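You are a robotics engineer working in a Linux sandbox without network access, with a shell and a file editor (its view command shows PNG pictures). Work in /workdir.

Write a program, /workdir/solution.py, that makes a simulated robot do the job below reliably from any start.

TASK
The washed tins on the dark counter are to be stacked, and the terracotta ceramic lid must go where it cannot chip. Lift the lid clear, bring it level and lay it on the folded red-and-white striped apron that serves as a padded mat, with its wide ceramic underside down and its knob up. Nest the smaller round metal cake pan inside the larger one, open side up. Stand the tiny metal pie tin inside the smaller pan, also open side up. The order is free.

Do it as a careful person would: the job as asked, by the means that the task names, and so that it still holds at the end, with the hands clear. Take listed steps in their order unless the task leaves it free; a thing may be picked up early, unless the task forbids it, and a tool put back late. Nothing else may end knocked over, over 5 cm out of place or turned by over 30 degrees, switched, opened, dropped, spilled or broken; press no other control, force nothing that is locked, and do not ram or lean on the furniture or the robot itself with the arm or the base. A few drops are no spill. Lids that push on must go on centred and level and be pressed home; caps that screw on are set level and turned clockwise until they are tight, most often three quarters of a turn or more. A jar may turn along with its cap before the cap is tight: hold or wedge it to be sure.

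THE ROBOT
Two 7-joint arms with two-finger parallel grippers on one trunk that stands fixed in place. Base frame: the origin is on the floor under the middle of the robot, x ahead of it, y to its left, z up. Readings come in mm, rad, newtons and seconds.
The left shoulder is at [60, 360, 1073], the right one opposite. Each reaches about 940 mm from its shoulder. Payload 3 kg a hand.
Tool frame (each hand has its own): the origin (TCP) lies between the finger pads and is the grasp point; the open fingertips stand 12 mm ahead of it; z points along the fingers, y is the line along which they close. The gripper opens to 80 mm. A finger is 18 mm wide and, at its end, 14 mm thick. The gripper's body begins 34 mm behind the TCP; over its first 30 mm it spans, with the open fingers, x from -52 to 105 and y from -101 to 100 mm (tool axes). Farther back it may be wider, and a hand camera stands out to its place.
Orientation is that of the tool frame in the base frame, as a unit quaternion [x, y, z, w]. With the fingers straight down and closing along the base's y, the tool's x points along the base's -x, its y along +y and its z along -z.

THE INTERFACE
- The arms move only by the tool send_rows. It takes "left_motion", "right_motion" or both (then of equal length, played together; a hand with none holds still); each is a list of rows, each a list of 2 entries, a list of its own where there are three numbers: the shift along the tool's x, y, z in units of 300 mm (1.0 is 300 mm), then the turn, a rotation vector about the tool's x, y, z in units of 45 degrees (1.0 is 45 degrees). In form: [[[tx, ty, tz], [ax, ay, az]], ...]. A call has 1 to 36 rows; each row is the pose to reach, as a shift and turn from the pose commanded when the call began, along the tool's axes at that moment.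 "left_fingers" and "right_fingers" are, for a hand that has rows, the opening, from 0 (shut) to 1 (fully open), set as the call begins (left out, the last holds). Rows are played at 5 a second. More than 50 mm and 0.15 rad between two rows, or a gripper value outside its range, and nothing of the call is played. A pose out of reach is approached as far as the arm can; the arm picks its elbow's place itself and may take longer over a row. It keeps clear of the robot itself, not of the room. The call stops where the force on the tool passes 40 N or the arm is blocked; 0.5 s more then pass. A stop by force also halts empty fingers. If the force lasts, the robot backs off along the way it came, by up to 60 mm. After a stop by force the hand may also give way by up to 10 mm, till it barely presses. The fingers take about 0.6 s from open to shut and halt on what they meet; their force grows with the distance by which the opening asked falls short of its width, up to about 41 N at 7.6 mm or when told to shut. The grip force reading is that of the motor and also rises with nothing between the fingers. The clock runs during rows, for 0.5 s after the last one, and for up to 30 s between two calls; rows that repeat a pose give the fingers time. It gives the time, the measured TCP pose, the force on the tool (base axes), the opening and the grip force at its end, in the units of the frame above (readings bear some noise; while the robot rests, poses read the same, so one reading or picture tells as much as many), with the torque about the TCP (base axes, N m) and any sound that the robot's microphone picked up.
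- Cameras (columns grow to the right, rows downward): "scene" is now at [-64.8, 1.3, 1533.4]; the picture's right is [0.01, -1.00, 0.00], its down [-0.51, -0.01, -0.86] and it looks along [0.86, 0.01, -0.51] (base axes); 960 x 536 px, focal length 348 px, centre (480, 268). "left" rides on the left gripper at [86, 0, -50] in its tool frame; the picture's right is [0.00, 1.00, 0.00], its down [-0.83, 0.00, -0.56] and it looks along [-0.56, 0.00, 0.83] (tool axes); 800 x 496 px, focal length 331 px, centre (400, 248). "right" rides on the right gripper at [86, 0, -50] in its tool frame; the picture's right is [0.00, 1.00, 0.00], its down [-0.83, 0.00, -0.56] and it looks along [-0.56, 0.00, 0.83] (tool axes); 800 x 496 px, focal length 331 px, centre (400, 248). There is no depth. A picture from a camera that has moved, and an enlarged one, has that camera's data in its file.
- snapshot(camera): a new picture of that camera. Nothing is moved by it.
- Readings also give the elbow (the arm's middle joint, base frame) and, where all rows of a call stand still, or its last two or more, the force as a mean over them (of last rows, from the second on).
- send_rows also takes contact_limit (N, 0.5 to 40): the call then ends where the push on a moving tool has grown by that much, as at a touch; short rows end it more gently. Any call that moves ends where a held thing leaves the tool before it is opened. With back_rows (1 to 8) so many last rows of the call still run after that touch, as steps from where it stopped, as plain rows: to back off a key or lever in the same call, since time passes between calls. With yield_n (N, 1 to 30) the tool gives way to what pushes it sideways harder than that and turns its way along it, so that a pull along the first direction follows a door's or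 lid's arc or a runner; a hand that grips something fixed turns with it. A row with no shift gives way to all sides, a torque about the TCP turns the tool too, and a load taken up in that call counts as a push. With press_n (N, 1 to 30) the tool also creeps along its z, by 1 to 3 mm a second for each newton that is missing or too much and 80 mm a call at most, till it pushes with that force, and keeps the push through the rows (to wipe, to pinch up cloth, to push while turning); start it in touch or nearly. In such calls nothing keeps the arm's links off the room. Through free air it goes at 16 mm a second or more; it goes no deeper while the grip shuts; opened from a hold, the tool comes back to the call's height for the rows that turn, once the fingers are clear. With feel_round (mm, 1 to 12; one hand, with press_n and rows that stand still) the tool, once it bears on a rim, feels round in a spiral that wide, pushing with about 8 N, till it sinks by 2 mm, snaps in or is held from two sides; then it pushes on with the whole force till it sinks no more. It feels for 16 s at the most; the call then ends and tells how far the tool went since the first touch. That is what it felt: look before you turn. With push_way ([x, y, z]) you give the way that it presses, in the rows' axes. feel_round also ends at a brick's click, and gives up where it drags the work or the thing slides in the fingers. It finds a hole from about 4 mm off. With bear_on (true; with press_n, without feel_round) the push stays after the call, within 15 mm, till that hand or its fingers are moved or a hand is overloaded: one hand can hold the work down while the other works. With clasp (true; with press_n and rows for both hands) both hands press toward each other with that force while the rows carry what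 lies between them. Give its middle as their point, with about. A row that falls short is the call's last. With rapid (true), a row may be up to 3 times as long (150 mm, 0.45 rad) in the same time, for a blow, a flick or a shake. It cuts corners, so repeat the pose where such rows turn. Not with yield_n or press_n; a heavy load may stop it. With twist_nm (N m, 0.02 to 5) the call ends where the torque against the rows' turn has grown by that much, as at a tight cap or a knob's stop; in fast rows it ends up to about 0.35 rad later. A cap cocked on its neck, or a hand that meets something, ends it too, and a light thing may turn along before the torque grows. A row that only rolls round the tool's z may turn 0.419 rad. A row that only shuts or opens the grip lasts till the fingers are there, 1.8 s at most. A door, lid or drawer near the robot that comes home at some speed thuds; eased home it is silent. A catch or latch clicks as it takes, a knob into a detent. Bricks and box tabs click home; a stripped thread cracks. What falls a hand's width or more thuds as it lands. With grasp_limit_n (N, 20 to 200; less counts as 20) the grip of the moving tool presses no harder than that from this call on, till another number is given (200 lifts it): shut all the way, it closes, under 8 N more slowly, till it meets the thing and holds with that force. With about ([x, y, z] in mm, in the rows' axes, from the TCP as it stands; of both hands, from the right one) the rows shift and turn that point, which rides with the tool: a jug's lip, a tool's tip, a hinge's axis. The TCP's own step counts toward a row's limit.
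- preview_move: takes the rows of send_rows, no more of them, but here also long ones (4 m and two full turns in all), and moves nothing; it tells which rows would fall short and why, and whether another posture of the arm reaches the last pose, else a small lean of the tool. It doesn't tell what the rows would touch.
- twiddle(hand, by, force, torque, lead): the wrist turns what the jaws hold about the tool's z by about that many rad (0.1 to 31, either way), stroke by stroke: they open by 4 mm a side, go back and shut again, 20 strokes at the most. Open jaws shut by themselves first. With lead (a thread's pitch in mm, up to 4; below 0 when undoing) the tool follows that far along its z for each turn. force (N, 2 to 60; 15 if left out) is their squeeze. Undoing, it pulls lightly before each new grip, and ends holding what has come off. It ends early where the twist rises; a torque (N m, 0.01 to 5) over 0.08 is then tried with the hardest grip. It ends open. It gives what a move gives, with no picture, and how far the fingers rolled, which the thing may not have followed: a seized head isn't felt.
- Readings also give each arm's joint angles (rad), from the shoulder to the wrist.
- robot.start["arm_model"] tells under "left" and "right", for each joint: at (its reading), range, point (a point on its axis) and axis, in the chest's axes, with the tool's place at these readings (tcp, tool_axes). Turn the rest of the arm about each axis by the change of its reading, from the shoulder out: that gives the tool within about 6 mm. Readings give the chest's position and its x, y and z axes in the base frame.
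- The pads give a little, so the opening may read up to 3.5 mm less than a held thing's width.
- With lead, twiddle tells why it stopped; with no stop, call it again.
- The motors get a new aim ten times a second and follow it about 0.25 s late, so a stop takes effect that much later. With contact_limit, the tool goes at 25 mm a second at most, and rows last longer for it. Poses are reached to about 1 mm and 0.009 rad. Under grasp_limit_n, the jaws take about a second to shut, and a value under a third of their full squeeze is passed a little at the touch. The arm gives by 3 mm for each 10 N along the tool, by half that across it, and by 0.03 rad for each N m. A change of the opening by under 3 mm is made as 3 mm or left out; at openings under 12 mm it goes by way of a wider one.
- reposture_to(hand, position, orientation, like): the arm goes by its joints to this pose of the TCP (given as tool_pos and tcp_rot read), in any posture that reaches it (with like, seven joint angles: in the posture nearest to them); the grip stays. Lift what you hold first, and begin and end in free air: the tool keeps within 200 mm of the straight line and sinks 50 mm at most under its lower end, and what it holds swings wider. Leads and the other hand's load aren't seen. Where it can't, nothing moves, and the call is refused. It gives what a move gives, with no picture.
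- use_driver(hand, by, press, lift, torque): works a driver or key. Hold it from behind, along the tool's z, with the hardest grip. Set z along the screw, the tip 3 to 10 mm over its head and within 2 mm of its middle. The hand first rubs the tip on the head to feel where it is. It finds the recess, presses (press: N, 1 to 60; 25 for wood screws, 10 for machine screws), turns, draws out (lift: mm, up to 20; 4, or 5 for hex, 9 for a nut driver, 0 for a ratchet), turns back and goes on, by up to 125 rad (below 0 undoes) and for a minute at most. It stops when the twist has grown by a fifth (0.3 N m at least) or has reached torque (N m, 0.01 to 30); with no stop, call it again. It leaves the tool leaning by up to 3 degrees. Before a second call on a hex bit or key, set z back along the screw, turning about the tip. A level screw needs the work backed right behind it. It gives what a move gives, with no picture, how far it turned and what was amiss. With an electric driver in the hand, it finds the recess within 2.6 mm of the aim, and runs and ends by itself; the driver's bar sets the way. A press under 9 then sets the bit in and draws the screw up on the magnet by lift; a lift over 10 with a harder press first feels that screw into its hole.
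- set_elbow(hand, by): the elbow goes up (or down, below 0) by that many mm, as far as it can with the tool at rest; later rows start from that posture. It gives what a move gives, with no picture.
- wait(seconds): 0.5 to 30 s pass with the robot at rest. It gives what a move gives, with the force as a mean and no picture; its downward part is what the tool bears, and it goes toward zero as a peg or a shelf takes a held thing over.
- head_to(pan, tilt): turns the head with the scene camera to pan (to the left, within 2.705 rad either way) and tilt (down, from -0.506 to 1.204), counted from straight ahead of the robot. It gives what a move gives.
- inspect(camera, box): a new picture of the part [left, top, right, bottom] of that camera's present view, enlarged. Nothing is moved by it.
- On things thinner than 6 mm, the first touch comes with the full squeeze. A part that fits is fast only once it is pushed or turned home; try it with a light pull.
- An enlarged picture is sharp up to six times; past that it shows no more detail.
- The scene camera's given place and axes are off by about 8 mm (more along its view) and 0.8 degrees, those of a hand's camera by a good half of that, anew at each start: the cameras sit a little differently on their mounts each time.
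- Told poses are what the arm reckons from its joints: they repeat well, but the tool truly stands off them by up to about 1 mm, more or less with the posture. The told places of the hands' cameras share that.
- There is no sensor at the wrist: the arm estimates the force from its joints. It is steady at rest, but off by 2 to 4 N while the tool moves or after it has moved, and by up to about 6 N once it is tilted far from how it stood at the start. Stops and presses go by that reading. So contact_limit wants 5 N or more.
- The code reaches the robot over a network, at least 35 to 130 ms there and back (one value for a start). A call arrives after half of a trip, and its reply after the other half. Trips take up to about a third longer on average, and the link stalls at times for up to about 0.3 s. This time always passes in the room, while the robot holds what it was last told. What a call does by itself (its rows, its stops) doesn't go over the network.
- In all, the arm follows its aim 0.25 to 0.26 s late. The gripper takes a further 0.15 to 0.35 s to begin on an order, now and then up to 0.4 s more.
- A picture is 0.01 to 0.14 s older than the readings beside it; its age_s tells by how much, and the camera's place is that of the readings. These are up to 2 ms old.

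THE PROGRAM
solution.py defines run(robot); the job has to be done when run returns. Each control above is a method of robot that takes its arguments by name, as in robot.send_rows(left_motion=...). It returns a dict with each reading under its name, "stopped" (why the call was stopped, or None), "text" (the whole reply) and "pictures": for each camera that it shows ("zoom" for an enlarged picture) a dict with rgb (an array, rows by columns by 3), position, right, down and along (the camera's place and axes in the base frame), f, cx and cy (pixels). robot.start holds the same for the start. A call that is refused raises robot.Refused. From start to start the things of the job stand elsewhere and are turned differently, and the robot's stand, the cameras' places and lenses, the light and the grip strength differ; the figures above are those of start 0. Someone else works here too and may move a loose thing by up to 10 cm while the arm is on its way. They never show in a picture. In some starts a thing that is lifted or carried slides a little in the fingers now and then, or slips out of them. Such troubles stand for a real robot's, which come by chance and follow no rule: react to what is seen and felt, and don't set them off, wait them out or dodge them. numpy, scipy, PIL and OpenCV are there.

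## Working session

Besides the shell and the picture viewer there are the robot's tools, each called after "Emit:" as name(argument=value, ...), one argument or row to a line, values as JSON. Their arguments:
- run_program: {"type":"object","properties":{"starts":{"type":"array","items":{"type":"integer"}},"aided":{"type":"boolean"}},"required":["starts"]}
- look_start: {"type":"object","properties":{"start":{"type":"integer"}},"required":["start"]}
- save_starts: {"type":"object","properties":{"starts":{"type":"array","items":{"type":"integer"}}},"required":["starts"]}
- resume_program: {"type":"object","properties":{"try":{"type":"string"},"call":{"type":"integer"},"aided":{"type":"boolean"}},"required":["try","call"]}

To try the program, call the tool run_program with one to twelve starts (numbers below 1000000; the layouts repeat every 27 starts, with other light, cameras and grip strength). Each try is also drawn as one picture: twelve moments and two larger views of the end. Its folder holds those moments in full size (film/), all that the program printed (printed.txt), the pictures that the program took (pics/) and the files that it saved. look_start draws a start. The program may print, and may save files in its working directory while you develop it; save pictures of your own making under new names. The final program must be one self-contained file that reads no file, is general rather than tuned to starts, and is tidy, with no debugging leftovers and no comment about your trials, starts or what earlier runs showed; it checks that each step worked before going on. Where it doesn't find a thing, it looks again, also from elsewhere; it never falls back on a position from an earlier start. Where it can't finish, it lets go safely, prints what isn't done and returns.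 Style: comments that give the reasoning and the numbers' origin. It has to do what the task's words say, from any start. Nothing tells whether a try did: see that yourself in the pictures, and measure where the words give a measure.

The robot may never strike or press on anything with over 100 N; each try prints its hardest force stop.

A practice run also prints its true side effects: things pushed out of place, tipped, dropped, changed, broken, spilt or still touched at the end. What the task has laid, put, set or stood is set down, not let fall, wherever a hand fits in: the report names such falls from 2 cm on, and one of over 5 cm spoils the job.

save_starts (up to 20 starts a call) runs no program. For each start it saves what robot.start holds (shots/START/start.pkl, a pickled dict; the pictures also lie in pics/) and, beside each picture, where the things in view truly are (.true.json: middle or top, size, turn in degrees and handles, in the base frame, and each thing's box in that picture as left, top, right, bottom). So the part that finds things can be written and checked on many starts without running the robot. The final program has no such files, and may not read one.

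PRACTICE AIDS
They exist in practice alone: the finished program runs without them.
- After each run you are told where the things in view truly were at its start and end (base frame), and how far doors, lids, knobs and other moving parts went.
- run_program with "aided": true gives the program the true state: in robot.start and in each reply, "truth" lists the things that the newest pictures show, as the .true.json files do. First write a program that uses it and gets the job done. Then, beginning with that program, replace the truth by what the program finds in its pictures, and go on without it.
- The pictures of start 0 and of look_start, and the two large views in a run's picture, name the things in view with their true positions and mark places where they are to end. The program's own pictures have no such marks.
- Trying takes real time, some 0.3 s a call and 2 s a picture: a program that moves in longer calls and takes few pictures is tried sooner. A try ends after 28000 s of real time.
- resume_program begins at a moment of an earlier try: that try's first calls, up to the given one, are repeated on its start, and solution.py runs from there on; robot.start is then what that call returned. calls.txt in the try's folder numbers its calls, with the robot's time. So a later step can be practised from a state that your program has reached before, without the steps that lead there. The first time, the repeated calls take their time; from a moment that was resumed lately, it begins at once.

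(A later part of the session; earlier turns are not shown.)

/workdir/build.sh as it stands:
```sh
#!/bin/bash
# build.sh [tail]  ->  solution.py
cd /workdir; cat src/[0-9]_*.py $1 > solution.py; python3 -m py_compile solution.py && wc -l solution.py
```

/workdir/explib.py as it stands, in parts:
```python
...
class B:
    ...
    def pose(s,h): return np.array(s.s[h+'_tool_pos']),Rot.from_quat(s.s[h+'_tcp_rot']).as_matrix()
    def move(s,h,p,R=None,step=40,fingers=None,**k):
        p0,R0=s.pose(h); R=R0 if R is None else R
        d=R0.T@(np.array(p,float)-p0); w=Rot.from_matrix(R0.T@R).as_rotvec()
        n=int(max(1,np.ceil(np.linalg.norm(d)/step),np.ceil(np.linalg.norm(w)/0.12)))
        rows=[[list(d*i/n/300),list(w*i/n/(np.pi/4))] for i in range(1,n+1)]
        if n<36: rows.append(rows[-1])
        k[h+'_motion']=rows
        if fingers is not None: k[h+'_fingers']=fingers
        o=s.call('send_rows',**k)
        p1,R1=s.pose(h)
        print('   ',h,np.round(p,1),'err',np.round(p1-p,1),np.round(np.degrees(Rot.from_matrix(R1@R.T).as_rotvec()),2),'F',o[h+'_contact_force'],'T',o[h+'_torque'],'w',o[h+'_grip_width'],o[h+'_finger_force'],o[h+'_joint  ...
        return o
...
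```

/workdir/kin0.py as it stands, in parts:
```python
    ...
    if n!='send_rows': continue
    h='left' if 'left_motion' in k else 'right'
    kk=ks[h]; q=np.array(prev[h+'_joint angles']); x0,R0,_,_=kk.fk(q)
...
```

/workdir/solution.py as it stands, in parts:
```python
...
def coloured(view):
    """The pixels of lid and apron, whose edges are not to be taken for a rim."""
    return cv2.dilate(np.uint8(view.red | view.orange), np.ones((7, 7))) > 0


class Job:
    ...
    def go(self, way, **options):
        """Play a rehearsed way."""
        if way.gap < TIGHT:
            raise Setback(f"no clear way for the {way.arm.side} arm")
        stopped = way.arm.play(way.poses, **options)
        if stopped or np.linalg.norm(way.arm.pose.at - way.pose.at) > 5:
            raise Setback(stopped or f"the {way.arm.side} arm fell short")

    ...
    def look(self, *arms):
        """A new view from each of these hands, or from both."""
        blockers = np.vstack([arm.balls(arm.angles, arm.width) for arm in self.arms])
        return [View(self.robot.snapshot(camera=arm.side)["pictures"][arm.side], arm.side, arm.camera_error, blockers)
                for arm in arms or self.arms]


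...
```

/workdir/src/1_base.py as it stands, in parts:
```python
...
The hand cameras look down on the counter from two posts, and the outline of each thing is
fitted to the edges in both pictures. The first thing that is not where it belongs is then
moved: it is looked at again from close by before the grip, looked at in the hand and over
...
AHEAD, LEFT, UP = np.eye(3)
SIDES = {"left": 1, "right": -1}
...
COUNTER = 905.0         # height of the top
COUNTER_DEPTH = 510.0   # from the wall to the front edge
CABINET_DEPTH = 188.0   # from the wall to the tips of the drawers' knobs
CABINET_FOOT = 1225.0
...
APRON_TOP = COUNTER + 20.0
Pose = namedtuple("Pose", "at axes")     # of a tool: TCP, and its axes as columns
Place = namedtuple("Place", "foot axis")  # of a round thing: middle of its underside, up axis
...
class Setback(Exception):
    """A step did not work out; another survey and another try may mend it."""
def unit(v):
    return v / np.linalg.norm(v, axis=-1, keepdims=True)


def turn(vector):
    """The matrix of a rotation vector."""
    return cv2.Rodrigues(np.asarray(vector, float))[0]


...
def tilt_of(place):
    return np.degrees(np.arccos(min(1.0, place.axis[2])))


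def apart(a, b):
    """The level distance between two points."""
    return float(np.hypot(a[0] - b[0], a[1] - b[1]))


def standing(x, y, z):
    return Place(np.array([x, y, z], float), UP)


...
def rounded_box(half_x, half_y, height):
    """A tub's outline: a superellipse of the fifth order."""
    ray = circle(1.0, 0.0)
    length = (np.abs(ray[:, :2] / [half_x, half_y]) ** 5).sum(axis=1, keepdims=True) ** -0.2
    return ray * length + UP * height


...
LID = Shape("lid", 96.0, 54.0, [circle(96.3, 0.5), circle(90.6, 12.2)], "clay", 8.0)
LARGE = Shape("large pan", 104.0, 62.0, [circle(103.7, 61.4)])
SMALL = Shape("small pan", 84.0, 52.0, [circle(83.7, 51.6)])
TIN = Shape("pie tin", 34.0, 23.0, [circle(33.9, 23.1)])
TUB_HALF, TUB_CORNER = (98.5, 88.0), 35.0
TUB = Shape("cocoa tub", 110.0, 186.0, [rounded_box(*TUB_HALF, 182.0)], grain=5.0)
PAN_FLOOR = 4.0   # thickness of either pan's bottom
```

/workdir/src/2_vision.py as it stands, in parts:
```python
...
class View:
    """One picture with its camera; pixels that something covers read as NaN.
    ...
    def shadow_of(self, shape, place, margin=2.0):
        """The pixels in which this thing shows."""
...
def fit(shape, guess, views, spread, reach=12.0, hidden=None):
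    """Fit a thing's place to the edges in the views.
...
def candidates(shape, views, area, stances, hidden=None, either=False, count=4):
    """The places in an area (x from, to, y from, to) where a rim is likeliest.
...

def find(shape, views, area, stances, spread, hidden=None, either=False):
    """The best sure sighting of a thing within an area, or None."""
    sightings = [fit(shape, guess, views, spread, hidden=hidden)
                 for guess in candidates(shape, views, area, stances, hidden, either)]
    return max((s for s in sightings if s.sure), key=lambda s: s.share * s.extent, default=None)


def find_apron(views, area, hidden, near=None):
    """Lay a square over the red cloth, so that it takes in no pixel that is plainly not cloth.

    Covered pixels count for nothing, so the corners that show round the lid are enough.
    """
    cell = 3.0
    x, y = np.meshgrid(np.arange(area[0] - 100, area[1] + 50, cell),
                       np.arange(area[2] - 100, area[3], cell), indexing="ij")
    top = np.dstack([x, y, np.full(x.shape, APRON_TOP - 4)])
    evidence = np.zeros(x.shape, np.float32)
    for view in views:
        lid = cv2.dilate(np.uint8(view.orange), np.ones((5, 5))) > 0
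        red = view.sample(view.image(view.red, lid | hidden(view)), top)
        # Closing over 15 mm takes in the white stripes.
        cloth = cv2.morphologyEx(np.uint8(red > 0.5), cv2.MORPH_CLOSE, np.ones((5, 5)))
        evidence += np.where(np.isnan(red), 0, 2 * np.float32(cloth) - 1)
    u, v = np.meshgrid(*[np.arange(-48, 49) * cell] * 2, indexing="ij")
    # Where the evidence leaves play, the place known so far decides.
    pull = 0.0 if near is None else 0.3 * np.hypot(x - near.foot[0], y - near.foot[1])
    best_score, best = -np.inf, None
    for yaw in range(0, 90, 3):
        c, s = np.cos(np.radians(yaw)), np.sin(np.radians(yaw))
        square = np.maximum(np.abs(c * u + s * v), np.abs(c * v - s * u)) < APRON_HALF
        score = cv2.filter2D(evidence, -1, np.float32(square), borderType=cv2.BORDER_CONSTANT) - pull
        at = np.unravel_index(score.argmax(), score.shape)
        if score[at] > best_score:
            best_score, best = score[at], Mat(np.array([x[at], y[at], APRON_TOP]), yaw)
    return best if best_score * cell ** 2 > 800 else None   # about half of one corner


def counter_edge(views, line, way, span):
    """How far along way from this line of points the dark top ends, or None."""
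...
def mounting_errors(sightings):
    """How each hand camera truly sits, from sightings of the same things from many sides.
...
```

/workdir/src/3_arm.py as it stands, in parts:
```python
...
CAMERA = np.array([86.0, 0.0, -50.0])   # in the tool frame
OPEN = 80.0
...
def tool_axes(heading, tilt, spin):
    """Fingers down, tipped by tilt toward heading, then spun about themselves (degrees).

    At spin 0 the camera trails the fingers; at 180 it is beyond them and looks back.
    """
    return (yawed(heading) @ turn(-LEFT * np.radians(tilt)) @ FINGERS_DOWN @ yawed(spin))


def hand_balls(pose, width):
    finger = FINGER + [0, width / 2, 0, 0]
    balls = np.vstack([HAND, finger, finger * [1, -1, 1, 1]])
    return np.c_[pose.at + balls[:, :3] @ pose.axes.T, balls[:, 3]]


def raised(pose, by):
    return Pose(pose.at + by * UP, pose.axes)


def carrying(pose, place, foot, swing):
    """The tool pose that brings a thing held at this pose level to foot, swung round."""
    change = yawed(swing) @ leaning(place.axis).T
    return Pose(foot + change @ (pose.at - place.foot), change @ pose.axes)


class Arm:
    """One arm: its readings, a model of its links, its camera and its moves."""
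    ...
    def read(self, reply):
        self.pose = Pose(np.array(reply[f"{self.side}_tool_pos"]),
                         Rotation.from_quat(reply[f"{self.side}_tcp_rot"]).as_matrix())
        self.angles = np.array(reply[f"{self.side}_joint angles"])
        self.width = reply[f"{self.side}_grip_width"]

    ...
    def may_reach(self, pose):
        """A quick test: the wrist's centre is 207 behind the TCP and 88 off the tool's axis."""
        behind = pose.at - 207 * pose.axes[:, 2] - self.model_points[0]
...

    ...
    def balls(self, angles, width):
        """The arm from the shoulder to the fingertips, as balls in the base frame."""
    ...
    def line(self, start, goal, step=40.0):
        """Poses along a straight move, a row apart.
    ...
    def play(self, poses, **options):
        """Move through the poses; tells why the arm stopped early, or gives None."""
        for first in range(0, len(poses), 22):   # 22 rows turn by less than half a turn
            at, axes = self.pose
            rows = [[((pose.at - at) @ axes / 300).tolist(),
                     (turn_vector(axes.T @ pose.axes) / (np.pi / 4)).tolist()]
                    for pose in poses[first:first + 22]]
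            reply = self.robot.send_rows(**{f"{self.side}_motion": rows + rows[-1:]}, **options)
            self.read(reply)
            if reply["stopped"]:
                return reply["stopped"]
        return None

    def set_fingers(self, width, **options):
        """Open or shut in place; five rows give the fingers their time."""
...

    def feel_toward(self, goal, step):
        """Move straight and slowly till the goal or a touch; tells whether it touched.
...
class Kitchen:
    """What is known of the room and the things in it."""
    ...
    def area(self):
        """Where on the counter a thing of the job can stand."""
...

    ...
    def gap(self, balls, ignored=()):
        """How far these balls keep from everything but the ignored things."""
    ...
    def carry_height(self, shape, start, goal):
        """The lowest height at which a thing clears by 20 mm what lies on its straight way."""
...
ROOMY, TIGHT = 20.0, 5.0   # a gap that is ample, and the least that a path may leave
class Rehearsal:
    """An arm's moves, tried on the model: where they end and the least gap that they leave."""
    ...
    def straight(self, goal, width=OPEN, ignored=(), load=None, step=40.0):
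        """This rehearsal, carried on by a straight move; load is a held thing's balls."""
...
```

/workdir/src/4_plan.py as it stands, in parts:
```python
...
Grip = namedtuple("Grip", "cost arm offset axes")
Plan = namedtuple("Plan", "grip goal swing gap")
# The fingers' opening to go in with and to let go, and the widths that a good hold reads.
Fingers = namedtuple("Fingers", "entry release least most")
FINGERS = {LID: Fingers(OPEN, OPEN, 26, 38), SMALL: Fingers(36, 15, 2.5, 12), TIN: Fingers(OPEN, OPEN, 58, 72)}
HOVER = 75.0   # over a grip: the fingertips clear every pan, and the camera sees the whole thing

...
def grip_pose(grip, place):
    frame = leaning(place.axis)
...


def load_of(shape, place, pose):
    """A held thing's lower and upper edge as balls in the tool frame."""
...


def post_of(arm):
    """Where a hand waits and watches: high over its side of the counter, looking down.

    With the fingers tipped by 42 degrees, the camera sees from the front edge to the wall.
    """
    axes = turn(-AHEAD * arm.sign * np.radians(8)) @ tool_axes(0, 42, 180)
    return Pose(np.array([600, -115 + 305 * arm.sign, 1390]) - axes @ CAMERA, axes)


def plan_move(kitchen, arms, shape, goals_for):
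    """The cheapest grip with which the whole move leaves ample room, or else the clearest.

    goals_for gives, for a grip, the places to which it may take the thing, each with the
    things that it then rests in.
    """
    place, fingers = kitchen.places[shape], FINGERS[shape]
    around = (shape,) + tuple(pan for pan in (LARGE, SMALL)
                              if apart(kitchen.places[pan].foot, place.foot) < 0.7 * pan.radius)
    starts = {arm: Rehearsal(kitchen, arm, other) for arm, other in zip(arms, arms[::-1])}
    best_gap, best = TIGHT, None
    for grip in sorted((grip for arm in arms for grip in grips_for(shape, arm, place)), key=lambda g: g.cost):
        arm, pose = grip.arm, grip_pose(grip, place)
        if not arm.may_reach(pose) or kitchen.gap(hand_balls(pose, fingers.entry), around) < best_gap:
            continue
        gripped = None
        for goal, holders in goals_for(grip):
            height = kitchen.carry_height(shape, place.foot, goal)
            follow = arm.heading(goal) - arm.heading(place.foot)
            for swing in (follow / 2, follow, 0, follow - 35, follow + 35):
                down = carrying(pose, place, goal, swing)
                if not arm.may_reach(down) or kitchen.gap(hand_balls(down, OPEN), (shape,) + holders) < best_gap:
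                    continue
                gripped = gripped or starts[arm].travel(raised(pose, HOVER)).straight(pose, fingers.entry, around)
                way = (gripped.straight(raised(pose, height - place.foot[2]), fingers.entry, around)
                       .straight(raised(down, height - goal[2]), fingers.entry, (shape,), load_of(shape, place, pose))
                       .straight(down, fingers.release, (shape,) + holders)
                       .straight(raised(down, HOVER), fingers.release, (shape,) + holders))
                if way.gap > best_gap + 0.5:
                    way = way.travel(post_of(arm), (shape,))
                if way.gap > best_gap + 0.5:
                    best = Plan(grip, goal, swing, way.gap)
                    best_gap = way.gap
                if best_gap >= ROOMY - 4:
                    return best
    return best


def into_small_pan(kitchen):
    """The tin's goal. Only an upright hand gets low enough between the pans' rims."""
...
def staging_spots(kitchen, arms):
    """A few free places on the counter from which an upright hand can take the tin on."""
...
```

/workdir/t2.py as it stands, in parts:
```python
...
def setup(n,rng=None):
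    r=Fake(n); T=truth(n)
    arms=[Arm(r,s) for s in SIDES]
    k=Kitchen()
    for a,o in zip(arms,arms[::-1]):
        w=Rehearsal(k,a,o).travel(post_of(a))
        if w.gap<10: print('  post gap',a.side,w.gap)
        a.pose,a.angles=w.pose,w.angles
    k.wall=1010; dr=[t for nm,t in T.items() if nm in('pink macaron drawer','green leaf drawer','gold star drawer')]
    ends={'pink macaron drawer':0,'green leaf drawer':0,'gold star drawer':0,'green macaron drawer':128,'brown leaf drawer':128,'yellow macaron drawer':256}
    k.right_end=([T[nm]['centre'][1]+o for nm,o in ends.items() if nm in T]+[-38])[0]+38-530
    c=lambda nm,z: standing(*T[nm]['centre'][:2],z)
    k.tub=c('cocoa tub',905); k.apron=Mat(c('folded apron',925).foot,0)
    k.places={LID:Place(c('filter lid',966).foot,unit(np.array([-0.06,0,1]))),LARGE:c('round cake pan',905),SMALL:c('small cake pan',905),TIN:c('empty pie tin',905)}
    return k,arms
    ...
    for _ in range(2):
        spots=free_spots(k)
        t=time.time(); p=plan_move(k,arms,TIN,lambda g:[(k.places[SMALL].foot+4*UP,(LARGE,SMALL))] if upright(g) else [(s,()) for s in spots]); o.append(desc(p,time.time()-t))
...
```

```bash
cd /workdir && python3 - <<'E'
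s=open('src/1_base.py').read()
s=s.replace("COUNTER_DEPTH = 510.0","COUNTER_DEPTH = 515.0").replace("CABINET_DEPTH = 188.0","CABINET_DEPTH = 193.0")
s=s.replace("[rounded_box(*TUB_HALF, 182.0)]","[rounded_box(*TUB_HALF, height) for height in (176.5, 184.0)]")
open('src/1_base.py','w').write(s)

s=open('src/2_vision.py').read()
i=s.index('def find(shape'); j=s.index('def find_apron')
s=s[:i]+'''def best_fit(shape, guesses, views, spread, hidden=None):
    """The best sure sighting that grows from any of the guesses, or None."""
    sightings = [fit(shape, guess, views, spread, hidden=hidden) for guess in guesses]
    return max((s for s in sightings if s.sure), key=lambda s: s.share ** 3 * s.extent, default=None)


'''+s[j:]
open('src/2_vision.py','w').write(s)

s=open('src/3_arm.py').read()
s=s.replace('''def carrying(pose''','''def backed(pose, by):
    return Pose(pose.at - by * pose.axes[:, 2], pose.axes)


def carrying(pose''')
open('src/3_arm.py','w').write(s)

s=open('src/4_plan.py').read()
s=s.replace('''# The fingers' opening to go in with and to let go, and the widths that a good hold reads.
Fingers = namedtuple("Fingers", "entry release least most")
FINGERS = {LID: Fingers(OPEN, OPEN, 26, 38), SMALL: Fingers(36, 15, 2.5, 12), TIN: Fingers(OPEN, OPEN, 58, 72)}
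''','''# The openings to go in with and to let go, the widths that a good hold reads, and the limit
# of the squeeze: none (200) but for the thin tin.
Fingers = namedtuple("Fingers", "entry release least most squeeze")
FINGERS = {LID: Fingers(OPEN, OPEN, 26, 38, 200), SMALL: Fingers(36, 15, 2.5, 12, 200),
           TIN: Fingers(OPEN, OPEN, 60, 72, 20)}
''')
s=s.replace('''def post_of(arm):
    """Where a hand waits and watches: high over its side of the counter, looking down.

    With the fingers tipped by 42 degrees, the camera sees from the front edge to the wall.
    """
    axes = turn(-AHEAD * arm.sign * np.radians(8)) @ tool_axes(0, 42, 180)
    return Pose(np.array([600, -115 + 305 * arm.sign, 1390]) - axes @ CAMERA, axes)
''','''def post_of(arm, shift=(0, 0, 0)):
    """Where a hand waits and watches: high over its side of the counter, looking down.

    With the fingers tipped by 42 degrees, the camera sees from the front edge to the wall.
    """
    axes = turn(-AHEAD * arm.sign * np.radians(8)) @ tool_axes(0, 42, 180)
    return Pose(np.add([600, -115 + 305 * arm.sign, 1390], shift) - axes @ CAMERA, axes)


def surroundings(kitchen, shape):
    """The thing and any pan that it stands in, which the fingers enter by design."""
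    foot = kitchen.places[shape].foot
    return (shape,) + tuple(pan for pan in (LARGE, SMALL)
                            if shape is TIN and apart(kitchen.places[pan].foot, foot) < 0.7 * pan.radius)
''')
s=s.replace('''def plan_move(kitchen, arms, shape, goals_for):''','''def plan_move(kitchen, arms, shape, goals_for, failed=()):''')
s=s.replace('''    things that it then rests in.
    """
    place, fingers = kitchen.places[shape], FINGERS[shape]
    around = (shape,) + tuple(pan for pan in (LARGE, SMALL)
                              if apart(kitchen.places[pan].foot, place.foot) < 0.7 * pan.radius)
''','''    things that it then rests in. Grips much like the failed ones are left out.
    """
    place, fingers, around = kitchen.places[shape], FINGERS[shape], surroundings(kitchen, shape)
''')
s=s.replace('''        if not arm.may_reach(pose) or kitchen.gap(hand_balls(pose, fingers.entry), around) < best_gap:
''','''        if (any(old.arm is arm and np.linalg.norm(old.axes - grip.axes) < 0.2 for old in failed)
                or not arm.may_reach(pose) or kitchen.gap(hand_balls(pose, fingers.entry), around) < best_gap):
''')
s=s.replace(".straight(raised(down, HOVER), fingers.release",".straight(backed(down, HOVER), fingers.release")
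s=s.replace('Plan = namedtuple("Plan", "grip goal swing gap")','Plan = namedtuple("Plan", "grip goal holders swing gap")').replace("Plan(grip, goal, swing, way.gap)","Plan(grip, goal, holders, swing, way.gap)")
open('src/4_plan.py','w').write(s)
s=open('t2.py').read().replace("k.wall=1010","k.wall=1015").replace("spots=free_spots(k)","spots=staging_spots(k,arms)")
open('t2.py','w').write(s)
E
cat > src/5_job.py <<'E'


# ---------------------------------------------------------------------------- the job

# The heights at which each thing's foot can rest when it is level.
RESTS = {LID: (COUNTER + LARGE.height - 2, APRON_TOP, COUNTER), LARGE: (COUNTER,),
         SMALL: (COUNTER + PAN_FLOOR / 2,), TIN: (COUNTER + PAN_FLOOR,), TUB: (COUNTER,)}
# Other places to look from, as shifts of both posts.
LOOKOUTS = (0, 0, 0), (70, 110, -50), (70, -110, -50), (-60, 0, 30)
STEPS = {LID: "lay the lid on the apron", SMALL: "nest the small pan in the large one",
         TIN: "stand the pie tin in the small pan"}


def coloured(view):
    """The pixels of lid and apron, whose edges are not to be taken for a rim."""
    return cv2.dilate(np.uint8(view.red | view.orange), np.ones((7, 7))) > 0


def around(foot, reach):
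    return foot[0] - reach, foot[0] + reach, foot[1] - reach, foot[1] + reach


def locate(shape, views, area, known=None, hidden=coloured):
    """A sighting of a thing that rests level somewhere in an area, or None."""
    hidden = None if shape is LID else hidden
    guesses = candidates(shape, views, area, [(height, UP) for height in RESTS[shape]], hidden)
    # The lid rocks by a few degrees on the pan's rim; the others stand flat.
    return best_fit(shape, guesses + [known] * (known is not None), views,
                    (12, 5, 0.06 if shape is LID else 0.02), hidden)


def locate_fallen(shape, views, last):
    """A sighting of a thing that may lean on something near where it was last, or None."""
    hidden = None if shape is LID else coloured
    axes = [UP] + [tool_axes(heading, tilt, 0)[:, 2] * -1 for tilt in (15, 32) for heading in range(0, 360, 45)]
    stances = list(itertools.product(np.arange(COUNTER, COUNTER + 75, 12), axes))
    guesses = candidates(shape, views, around(last.foot, 120), stances, hidden, either=True, count=8)
    sighting = best_fit(shape, guesses, views, (12, 12, 0.25), hidden)
    return sighting if sighting and sighting.share > 0.75 else None


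class Job:
    def __init__(self, robot):
        self.robot = robot
        self.arms = [Arm(robot, side) for side in SIDES]
        self.kitchen = Kitchen()
        self.calibrated = False
        self.failed = {shape: [] for shape in STEPS}   # grips that went wrong
        self.undone = list(STEPS)

    def work(self):
        """Survey and move until all is seen in place. Without trouble it takes five rounds."""
        for rounds_left in range(15, -1, -1):
            try:
                if not self.calibrated:
                    self.calibrate()
                self.survey()
                self.undone = [shape for shape in STEPS if not self.in_place(shape)]
                if not self.undone or not rounds_left:
                    return
                self.move(self.undone[0])
            except (Setback, self.robot.Refused) as setback:
                print("Setback:", setback)

    # Getting about

    def rehearse(self, arm):
        return Rehearsal(self.kitchen, arm, next(other for other in self.arms if other is not arm))

    def go(self, way, least=TIGHT):
        """Play a rehearsed way, and check that the hand got to its end."""
        if way.gap < least:
            raise Setback(f"no clear way for the {way.arm.side} arm")
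        stopped = way.arm.play(way.poses)
        if stopped or np.linalg.norm(way.arm.pose.at - way.pose.at) > 5:
            raise Setback(stopped or f"the {way.arm.side} arm fell short")

    def travel(self, arm, goal):
        if np.linalg.norm(goal.at - arm.pose.at) > 3 or np.abs(goal.axes - arm.pose.axes).max() > 0.03:
            # A hand that stands in a tight place may leave it by a way that is no tighter.
            here = self.kitchen.gap(arm.balls(arm.angles, OPEN))
            self.go(self.rehearse(arm).travel(goal), min(TIGHT, here - 1))

    def take_posts(self, shift=(0, 0, 0)):
        for arm in sorted(self.arms, key=lambda arm: (round(arm.pose.at[2], -2), -arm.sign * shift[1])):
            self.travel(arm, post_of(arm, shift))
            if arm.width < OPEN - 5:
                arm.set_fingers(OPEN)

    # Looking

    def look(self, *arms):
        """A new view from each of these hands, or from both."""
        blockers = np.vstack([arm.balls(arm.angles, arm.width) for arm in self.arms])
        return [View(self.robot.snapshot(camera=arm.side)["pictures"][arm.side], arm.side,
                     arm.camera_error, blockers) for arm in arms or self.arms]

    def find_furniture(self, left, right):
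        """Place the wall, the counter's right end and the tubs; tells whether all were seen."""
        tub = locate(TUB, [left], (520, 900, 150, 600), hidden=None)
        wall = counter_edge([left, right], np.linspace([0, -450, COUNTER], [0, 150, COUNTER], 30), AHEAD, (850, 1150))
        end = counter_edge([right], np.linspace([520, 0, COUNTER], [980, 0, COUNTER], 24), -LEFT, (350, 750))
        if tub is None or wall is None or end is None:
            return False
        self.kitchen.tub, self.kitchen.wall, self.kitchen.right_end = tub.place, wall, -end
        return True

    def calibrate(self):
        """Find how the hand cameras sit: each looks at the things from afar and from three sides."""
        kitchen = self.kitchen
        for shift in LOOKOUTS:
            self.take_posts(shift)
            views = self.look()
            if self.find_furniture(*views):
                # As yet the two cameras disagree, so each is asked alone.
                for shape, view in itertools.product((LID, SMALL, TIN), views):
                    sighting = locate(shape, [view], kitchen.area())
                    if sighting and sighting.share > 0.8:
                        kitchen.places[shape] = sighting.place
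                if LID in kitchen.places:
                    break
        else:
            raise Setback("the counter and the lid are not to be seen")
        self.take_posts()
        x, y, _ = kitchen.places[LID].foot
        kitchen.places[LARGE] = standing(x, y, COUNTER)
        for arm in self.arms:
            for spin in (180, 90, 0):
                axes = tool_axes(0, 0, spin * arm.sign)
                middle = np.array([x, y + 90 + 80 * arm.sign, COUNTER + 185])
                way = self.rehearse(arm).travel(Pose(middle + 40 * axes[:, 0], axes))
                if way.gap > ROOMY - 5:
                    self.go(way)
                    views += self.look(arm)
            self.travel(arm, post_of(arm))
        sightings = [(view, shape, locate(shape, [view], around(place.foot, 30)))
                     for view in views for shape, place in kitchen.places.items()]
        errors = mounting_errors([entry for entry in sightings if entry[2] and entry[2].share > 0.8])
        for arm in self.arms:
            arm.camera_error = errors[arm.side]
        self.calibrated = True

    def survey(self):
        """Find every thing anew, from the posts or else from other places."""
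        kitchen = self.kitchen
        missing, apron = [LID, LARGE, SMALL, TIN], None
        for shift in LOOKOUTS:
            self.take_posts(shift)
            views = self.look()
            self.find_furniture(*views)
            for shape in list(missing):
                last = kitchen.places.get(shape)
                sighting = locate(shape, views, kitchen.area(), last)
                if sighting is None and last is not None and shape is not LARGE:
                    sighting = locate_fallen(shape, views, last)
                if sighting:
                    kitchen.places[shape] = sighting.place
                    missing.remove(shape)
                elif shape is LARGE and LID not in missing and kitchen.places[LID].foot[2] > RESTS[LID][0] - 10:
                    kitchen.places[LARGE] = standing(*kitchen.places[LID].foot[:2], COUNTER)   # under its lid
                    missing.remove(shape)
            apron = apron or self.see_apron(views)
            if apron and not missing:
                kitchen.apron = apron
                self.take_posts()
                return
        raise Setback("not to be seen: " + ", ".join([shape.name for shape in missing] + ["apron"] * (not apron)))

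    def see_apron(self, views):
        pans = [(shape, place) for shape, place in self.kitchen.places.items() if shape is not LID]
        return find_apron(views, self.kitchen.area(), near=self.kitchen.apron,
                          hidden=lambda view: np.any([view.shadow_of(*pan) for pan in pans], axis=0))

    def in_place(self, shape):
        """Whether the thing lies level, at its goal's height and well within it."""
        place = self.kitchen.places[shape]
        if shape is LID:
            goal, play = self.kitchen.apron.foot, 20
        else:
            pan = LARGE if shape is SMALL else SMALL
            goal, play = self.kitchen.places[pan].foot + PAN_FLOOR * UP, pan.radius - shape.radius
        return apart(place.foot, goal) < play and abs(place.foot[2] - goal[2]) < 6 and tilt_of(place) < 6

    # Moving a thing

    def move(self, shape):
        """Take a thing to its goal; a tin that is out of an upright hand's reach, a stage nearer."""
        kitchen, failed = self.kitchen, self.failed[shape]
        if shape is TIN:
            plan = plan_move(kitchen, self.arms, TIN, into_small_pan(kitchen), failed)
            if plan is None or plan.gap < 12:
                spots = [(spot, ()) for spot in staging_spots(kitchen, self.arms)]
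                staged = plan_move(kitchen, self.arms, TIN, lambda grip: spots, failed)
                plan = max(filter(None, (plan, staged)), key=lambda plan: plan.gap, default=None)
        else:
            goal = (kitchen.apron.foot, ()) if shape is LID else (kitchen.places[LARGE].foot + PAN_FLOOR * UP, (LARGE,))
            plan = plan_move(kitchen, self.arms, shape, lambda grip: [goal], failed)
        if plan is None:
            failed.clear()
            raise Setback(f"no way to grip the {shape.name}")
        arm = plan.grip.arm
        self.reach_for(shape, plan.grip)
        source = arm.pose
        try:
            self.grip(shape, plan.grip)
            self.deliver(shape, plan)
        except (Setback, self.robot.Refused):
            self.put_back(arm, source)
            raise
        finally:
            self.let_go(arm, shape)

    def reach_for(self, shape, grip):
        """Bring the open fingers round the thing, looking at it twice on the way down."""
        kitchen, arm = self.kitchen, grip.arm
        self.travel(arm, raised(grip_pose(grip, kitchen.places[shape]), HOVER))
        if FINGERS[shape].entry < OPEN:
            arm.set_fingers(FINGERS[shape].entry)
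        for height in (35, 0):   # at 35 the fingertips are still 13 over the thing
            expected = kitchen.places[shape]
            sighting = fit(shape, expected, self.look(arm), (8, 2, 0.02), hidden=None if shape is LID else coloured)
            if not sighting.sure or apart(sighting.place.foot, expected.foot) > 10:
                arm.feel_toward(raised(arm.pose, 40), 5)
                raise Setback(f"the {shape.name} is no longer where it was")
            kitchen.places[shape] = sighting.place
            if arm.feel_toward(raised(grip_pose(grip, sighting.place), height), 5):
                self.failed[shape].append(grip)
                arm.feel_toward(raised(arm.pose, HOVER), 5)
                raise Setback(f"the hand met something on its way to the {shape.name}")

    def grip(self, shape, grip):
        fingers = FINGERS[shape]
        grip.arm.set_fingers(0, grasp_limit_n=fingers.squeeze)
        if not fingers.least < grip.arm.width < fingers.most:
            self.failed[shape].append(grip)
            raise Setback(f"the fingers did not get hold of the {shape.name}")

    def deliver(self, shape, plan):
        """Carry the held thing low, line it up over its goal, and lower it till it rests."""
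        kitchen, arm = self.kitchen, plan.grip.arm
        goal, swing = plan.goal, plan.swing
        height = kitchen.carry_height(shape, kitchen.places[shape].foot, goal)
        self.carry(arm, shape, raised(arm.pose, height - kitchen.places[shape].foot[2]), surroundings(kitchen, shape))
        for _ in range(8):
            views = self.look()
            held = self.see_held(shape, views)
            goal = self.see_goal(shape, plan, views)
            height = max(height, kitchen.carry_height(shape, [*held.foot[:2], goal[2]], goal))
            if held.foot[2] - shape.radius * np.hypot(*held.axis[:2]) < height - 12:   # it hangs low
                self.carry(arm, shape, raised(arm.pose, height - held.foot[2] + shape.radius * np.hypot(*held.axis[:2])),
                           (shape,) + plan.holders)
                held = kitchen.places[shape]
            over = carrying(arm.pose, held, np.r_[goal[:2], height], swing)
            self.carry(arm, shape, over, (shape,))
            swing = 0
            if apart(held.foot, goal) > 10 or tilt_of(held) > 5:
                continue
            if self.lower(arm, shape, goal):
                return
            self.carry(arm, shape, over, (shape,) + plan.holders)
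        raise Setback(f"the {shape.name} does not come to rest at its goal")

    def ride(self, arm, shape, before):
        """Move a held thing's place along with the hand, and check that it is still held."""
        place, change = self.kitchen.places[shape], arm.pose.axes @ before.axes.T
        self.kitchen.places[shape] = Place(arm.pose.at + change @ (place.foot - before.at), change @ place.axis)
        if arm.width < 2:
            raise Setback(f"the {shape.name} slipped out of the fingers")

    def carry(self, arm, shape, goal, ignored):
        before = arm.pose
        level_move = apart(goal.at, before.at) > 15
        load = load_of(shape, self.kitchen.places[shape], before) if level_move else None
        try:
            self.go(self.rehearse(arm).straight(goal, arm.width, ignored, load, step=20), least=0)
        finally:
            self.ride(arm, shape, before)

    def lower(self, arm, shape, goal):
        """Set the held thing down by touch; tells whether it is then seen to rest at its goal."""
        before = arm.pose
        drop = self.kitchen.places[shape].foot[2] - goal[2]
        if not arm.feel_toward(raised(before, 12 - drop), 5):
            arm.feel_toward(raised(before, -10 - drop), 2.5)
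        self.ride(arm, shape, before)
        held = self.see_held(shape, self.look())
        return abs(held.foot[2] - goal[2]) < 6 and tilt_of(held) < 8

    def see_held(self, shape, views):
        """Measure how the thing hangs: it settles in the grip, and it may slide."""
        expected = self.kitchen.places[shape]
        hidden = None if shape is LID else coloured
        sightings = [fit(shape, expected, views, spread, reach, hidden)
                     for spread, reach in (((4, 4, 0.06), 10), ((12, 12, 0.25), 28))]
        sighting = max(sightings, key=lambda s: s.share * s.extent + 0.05 * (s is sightings[0]))
        if not sighting.sure:
            raise Setback(f"the {shape.name} is not to be seen in the hand")
        self.kitchen.places[shape] = sighting.place
        return sighting.place

    def see_goal(self, shape, plan, views):
        """Where the held thing's foot is to go, by the newest views."""
        kitchen = self.kitchen
        if shape is LID:
            apron = self.see_apron(views)
            if apron is None:
                raise Setback("the apron is not to be seen")
            kitchen.apron = apron
            return apron.foot
        if not plan.holders:
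            return plan.goal
        pan, held = plan.holders[-1], kitchen.places[shape]
        last = kitchen.places[pan]
        sighting = locate(pan, views, around(last.foot, 120), last,
                          lambda view: coloured(view) | view.shadow_of(shape, held))
        if sighting is None:
            raise Setback(f"the {pan.name} is not to be seen")
        for holder in plan.holders:
            kitchen.places[holder] = standing(*kitchen.places[holder].foot + (sighting.place.foot - last.foot) * [1, 1, 0])
        goal = kitchen.places[pan].foot + PAN_FLOOR * UP
        if shape is SMALL:   # off centre by 6, which leaves the outer finger room to open
            goal = goal + 6 * unit((held.foot - plan.grip.arm.pose.at) * [1, 1, 0])
        return goal

    def put_back(self, arm, source):
        """Whatever the fingers still hold is set down by touch where it was taken."""
        if arm.width > 2 and np.linalg.norm(arm.pose.at - source.at) > 3:
            clear = max(arm.pose.at[2], source.at[2] + 85)   # over the pans' rims
            if apart(arm.pose.at, source.at) > 15:
                arm.feel_toward(raised(arm.pose, clear - arm.pose.at[2]), 5)
                arm.feel_toward(raised(source, clear - source.at[2]), 5)
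            arm.feel_toward(raised(arm.pose, source.at[2] - 10 - arm.pose.at[2]), 3)

    def let_go(self, arm, shape):
        """Open, and draw the fingers off along their own length."""
        arm.set_fingers(FINGERS[shape].release, grasp_limit_n=200)
        arm.feel_toward(backed(arm.pose, 30), 5)
        arm.play(arm.line(arm.pose, backed(arm.pose, HOVER - 30), 20))


def run(robot):
    job = Job(robot)
    job.work()
    for shape in job.undone:
        print("Not done:", STEPS[shape])
    if not job.undone:
        print("Done: the lid lies on the apron, and the pans and the tin are nested.")
E
cat > tail_dev.py <<'E'


import pickle, time, traceback
_run = run
_NAMES = {LID: 'filter lid', LARGE: 'round cake pan', SMALL: 'small cake pan', TIN: 'empty pie tin'}
class _Spy:
    def __init__(s, r): s.r = r; s.start = r.start; s.Refused = r.Refused; s.T = {}; s.log = []; s.n = 0; s.out = open('dev.txt', 'w')
    def say(s, *a): print(f'[{s.n}]', *a, file=s.out, flush=True)
    def __getattr__(s, name):
        def call(**k):
            o = getattr(s.r, name)(**k); s.n += 1
            for t in o.get('truth', []): s.T[t['name']] = t
            s.log.append((name, k, {a: b for a, b in o.items() if a != 'pictures'}))
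            if name == 'send_rows':
                h = 'left' if 'left_motion' in k else 'right'
                s.say('  rows', h[0], len(k[h + '_motion']), {a: b for a, b in k.items() if 'motion' not in a}, o[h + '_tool_pos'], 'F', o[h + '_contact_force'], 'w', o[h + '_grip_width'], (o['stopped'] or '')[:110], [f'{a}: {b}' for a, b in o.items() if 'sound' in a or 'reach' in a or 'hear' in a])
            return o
        return call
def run(robot):
    spy = _Spy(robot); np.set_printoptions(suppress=True, precision=1)
    def told(job, shape):
        p = job.kitchen.places.get(shape); t = spy.T.get(_NAMES[shape])
        if p is None: return 'none'
        c = p.foot + p.axis * shape.height / 2
        return f'{shape.name} {p.foot} tilt {tilt_of(p):.1f}' + (f' err {c - t["centre"]} true tilt {t["tilt"]}' if t else '')
    def wrap(name, after):
        f = getattr(Job, name)
        def g(job, *a, **k):
            t = time.time()
            try: r = f(job, *a, **k)
            except Exception as e: spy.say(name, 'RAISED', repr(e)); raise
            spy.say(name, f'{time.time() - t:.0f}s', after(job, r, *a)); return r
        setattr(Job, name, g)
    wrap('calibrate', lambda j, r: [a.camera_error * [1, 1, 1, 1e3, 1e3, 1e3] for a in j.arms])
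    wrap('survey', lambda j, r: '\n     '.join([f'wall {j.kitchen.wall} end {j.kitchen.right_end} tub {j.kitchen.tub.foot} apron {j.kitchen.apron}'] + [told(j, s) for s in _NAMES]))
    wrap('reach_for', lambda j, r, s, g: told(j, s))
    wrap('see_held', lambda j, r, s, v: told(j, s))
    wrap('see_goal', lambda j, r, *a: r)
    wrap('lower', lambda j, r, *a: r)
    wrap('move', lambda j, r, s: s.name)
    g = globals(); pm = g['plan_move']; ft = g['fit']; depth = []
    def plan(k, arms, shape, *a):
        p = pm(k, arms, shape, *a)
        if a[1:]: spy.say('plan', shape.name, p and (p.grip.arm.side, p.grip.axes[:, 2].round(2).tolist(), p.goal, round(p.swing), round(p.gap)))
        return p
    g['plan_move'] = plan
    fits = []
    def fit_(shape, guess, views, spread, *a, **k):
        s = ft(shape, guess, views, spread, *a, **k)
        if spread[0] in (4, 8) or spread[2] > 0.2: spy.say('   fit', shape.name, spread, s.place.foot, f'{tilt_of(s.place):.1f} share {s.share:.2f} extent {s.extent:.2f}')
        return s
    g['fit'] = fit_
    try: _run(spy)
    finally: pickle.dump((robot.start, spy.log), open('log.pkl', 'wb'))
E
./build.sh tail_dev.py && timeout 500 python3 t2.py 4 18 14 20
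```

```text
1201 solution.py
4 | -580.0 | r c0 t25 h17 s-60 g17 0.1s | l c0 t9 h-30 s-6 g20 0.0s | l c36 t38 h36 s-9 g16 0.9s | [580.  40.] | r c0 t0 h0 s-10 g20 0.0s
18 | -580.0 | r c5 t25 h-3 s-57 g16 0.2s | l c0 t9 h-25 s-8 g20 0.0s | l c24 t38 h-21 s-13 g17 0.1s | [580.  10.] | r c3 t0 h0 s-9 g20 0.3s
14 | -580.0 | r c5 t25 h-4 s-60 g16 0.2s | r c0 t9 h35 s-10 g20 0.2s | r c25 t30 h-9 s12 g20 0.6s | [580.  10.] | r c3 t0 h0 s-10 g20 0.3s
20 | -530.0 | r c0 t25 h18 s-60 g17 0.1s | l c0 t9 h-27 s-8 g20 0.0s | r c33 t14 h-3 s51 g8 2.1s | [660.  30.] | r c0 t0 h0 s-7 g19 0.0s
```

Emit:
run_program(
  starts=[0,29],
  aided=true,
)

```text
start 0: the program ran to its end; ended at 167 s after 101 calls; force stops 0; side effects: none; picture: runs/007_start0/film.png
truly, at the start (base frame, mm): filter lid middle [611.0, -120.0, 993.0], turned 0.0 degrees; folded apron middle [608.0, -409.0, 915.0], turned 75.0 degrees; small cake pan middle [579.0, 93.0, 931.0], turned -106.0 degrees; empty pie tin middle [772.0, 68.0, 917.0], turned -110.0 degrees; dirty pan top [579.0, 93.0, 909.0], turned -106.0 degrees; cocoa tub lid middle [648.0, 365.0, 1086.0], turned 0.0 degrees; round cake pan middle [608.0, -120.0, 936.0], turned 0.0 degrees; pink macaron drawer middle [899.0, -38.0, 1273.0], slid to 0.0 (shut 0.0, open 115.0); cocoa tub middle [648.0, 365.0, 996.0], turned 0.0 degrees; green leaf drawer middle [899.0, -38.0, 1358.0], slid to 0.0 (shut 0.0, open 115.0); gold star drawer middle [899.0, -38.0, 1443.0], slid to 0.0 (shut 0.0, open 115.0)
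truly, at the end (base frame, mm): filter lid middle [607.0, -403.0, 952.0], turned -63.0 degrees; folded apron middle [608.0, -409.0, 915.0], turned 75.0 degrees; small cake pan middle [611.0, -120.0, 935.0], turned -125.0 degrees; round pan top [604.0, -115.0, 909.0], turned 1.0 degrees; empty pie tin middle [611.0, -121.0, 925.0], turned -120.0 degrees; dirty pan top [611.0, -120.0, 913.0], turned -125.0 degrees; cocoa tub lid middle [648.0, 365.0, 1086.0], turned 0.0 degrees; brown macaron drawer middle [899.0, -422.0, 1273.0], slid to 0.0 (shut 0.0, open 115.0); orange butterfly drawer middle [899.0, -422.0, 1358.0], slid to 0.0 (shut 0.0, open 115.0); yellow macaron drawer middle [899.0, -294.0, 1273.0], slid to 0.0 (shut 0.0, open 115.0); purple butterfly drawer middle [899.0, -294.0, 1358.0], slid to 0.0 (shut 0.0, open 115.0); white heart drawer middle [899.0, -422.0, 1443.0], slid to 0.0 (shut 0.0, open 115.0); cocoa tub middle [648.0, 365.0, 996.0], turned 0.0 degrees; red heart drawer middle [899.0, -294.0, 1443.0], slid to 0.0 (shut 0.0, open 115.0); pink macaron drawer middle [899.0, -38.0, 1273.0], slid to 0.0 (shut 0.0, open 115.0); green leaf drawer middle [899.0, -38.0, 1358.0], slid to 0.0 (shut 0.0, open 115.0)
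truly, parts that move: pink macaron drawer slides from 0 (shut) to 115 (open) mm: 0 at the start, 0 to 0 on the way, 0 at the end; green leaf drawer slides from 0 (shut) to 115 (open) mm: 0 at the start, 0 to 0 on the way, 0 at the end; gold star drawer slides from 0 (shut) to 115 (open) mm: 0 at the start, 0 to 0 on the way, 0 at the end; brown macaron drawer slides from 0 (shut) to 115 (open) mm: 0 at the start, 0 to 0 on the way, 0 at the end; yellow macaron drawer slides from 0 (shut) to 115 (open) mm: 0 at the start, 0 to 0 on the way, 0 at the end; orange butterfly drawer slides from 0 (shut) to 115 (open) mm: 0 at the start, 0 to 0 on the way, 0 at the end; purple butterfly drawer slides from 0 (shut) to 115 (open) mm: 0 at the start, 0 to 0 on the way, 0 at the end; white heart drawer slides from 0 (shut) to 115 (open) mm: 0 at the start, 0 to 0 on the way, 0 at the end
Done: the lid lies on the apron, and the pans and the tin are nested.

start 29: the program ran to its end; ended at 299 s after 160 calls; force stops 0; side effects: none; picture: runs/007_start29/film.png
truly, at the start (base frame, mm): filter lid middle [643.0, -101.0, 993.0], turned 0.0 degrees; folded apron middle [883.0, -371.0, 915.0], turned -76.0 degrees; small cake pan middle [656.0, 121.0, 931.0], turned 112.0 degrees; empty pie tin middle [817.0, -18.0, 917.0], turned -15.0 degrees; dirty pan top [656.0, 121.0, 909.0], turned 112.0 degrees; cocoa tub lid middle [680.0, 384.0, 1086.0], turned 0.0 degrees; cocoa tub middle [680.0, 384.0, 996.0], turned 0.0 degrees; round cake pan middle [640.0, -101.0, 936.0], turned 0.0 degrees; yellow macaron drawer middle [899.0, -244.0, 1273.0], slid to 0.0 (shut 0.0, open 115.0); brown macaron drawer middle [899.0, -372.0, 1273.0], slid to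 0.0 (shut 0.0, open 115.0); purple butterfly drawer middle [899.0, -244.0, 1358.0], slid to 0.0 (shut 0.0, open 115.0); orange butterfly drawer middle [899.0, -372.0, 1358.0], slid to 0.0 (shut 0.0, open 115.0); green macaron drawer middle [899.0, -116.0, 1273.0], slid to 0.0 (shut 0.0, open 115.0)
truly, at the end (base frame, mm): filter lid middle [881.0, -367.0, 952.0], turned -60.0 degrees; folded apron middle [883.0, -371.0, 915.0], turned -76.0 degrees; small cake pan middle [644.0, -104.0, 935.0], turned 96.0 degrees; round pan top [637.0, -99.0, 909.0], turned 0.0 degrees; empty pie tin middle [645.0, -100.0, 925.0], turned -54.0 degrees; dirty pan top [644.0, -104.0, 913.0], turned 96.0 degrees; cocoa tub lid middle [680.0, 384.0, 1086.0], turned 0.0 degrees; brown macaron drawer middle [899.0, -372.0, 1273.0], slid to 0.0 (shut 0.0, open 115.0); orange butterfly drawer middle [899.0, -372.0, 1358.0], slid to 0.0 (shut 0.0, open 115.0); white heart drawer middle [899.0, -372.0, 1443.0], slid to 0.0 (shut 0.0, open 115.0); yellow macaron drawer middle [899.0, -244.0, 1273.0], slid to 0.0 (shut 0.0, open 115.0); pink macaron drawer middle [899.0, 12.0, 1273.0], slid to 0.0 (shut 0.0, open 115.0); purple butterfly drawer middle [899.0, -244.0, 1358.0], slid to 0.0 (shut 0.0, open 115.0); green leaf drawer middle [899.0, 12.0, 1358.0], slid to 0.0 (shut 0.0, open 115.0); cocoa tub middle [680.0, 384.0, 996.0], turned 0.0 degrees; red heart drawer middle [899.0, -244.0, 1443.0], slid to 0.0 (shut 0.0, open 115.0)
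truly, parts that move: yellow macaron drawer slides from 0 (shut) to 115 (open) mm: 0 at the start, 0 to 0 on the way, 0 at the end; brown macaron drawer slides from 0 (shut) to 115 (open) mm: 0 at the start, 0 to 0 on the way, 0 at the end; purple butterfly drawer slides from 0 (shut) to 115 (open) mm: 0 at the start, 0 to 0 on the way, 0 at the end; orange butterfly drawer slides from 0 (shut) to 115 (open) mm: 0 at the start, 0 to 0 on the way, 0 at the end; green macaron drawer slides from 0 (shut) to 115 (open) mm: 0 at the start, 0 to 0 on the way, 0 at the end; pink macaron drawer slides from 0 (shut) to 115 (open) mm: 0 at the start, 0 to 0 on the way, 0 at the end; green leaf drawer slides from 0 (shut) to 115 (open) mm: 0 at the start, 0 to 0 on the way, 0 at the end; gold star drawer slides from 0 (shut) to 115 (open) mm: 0 at the start, 0 to 0 on the way, 0 at the end
Setback: no clear way for the right arm
Setback: the pie tin is no longer where it was
Done: the lid lies on the apron, and the pans and the tin are nested.
```

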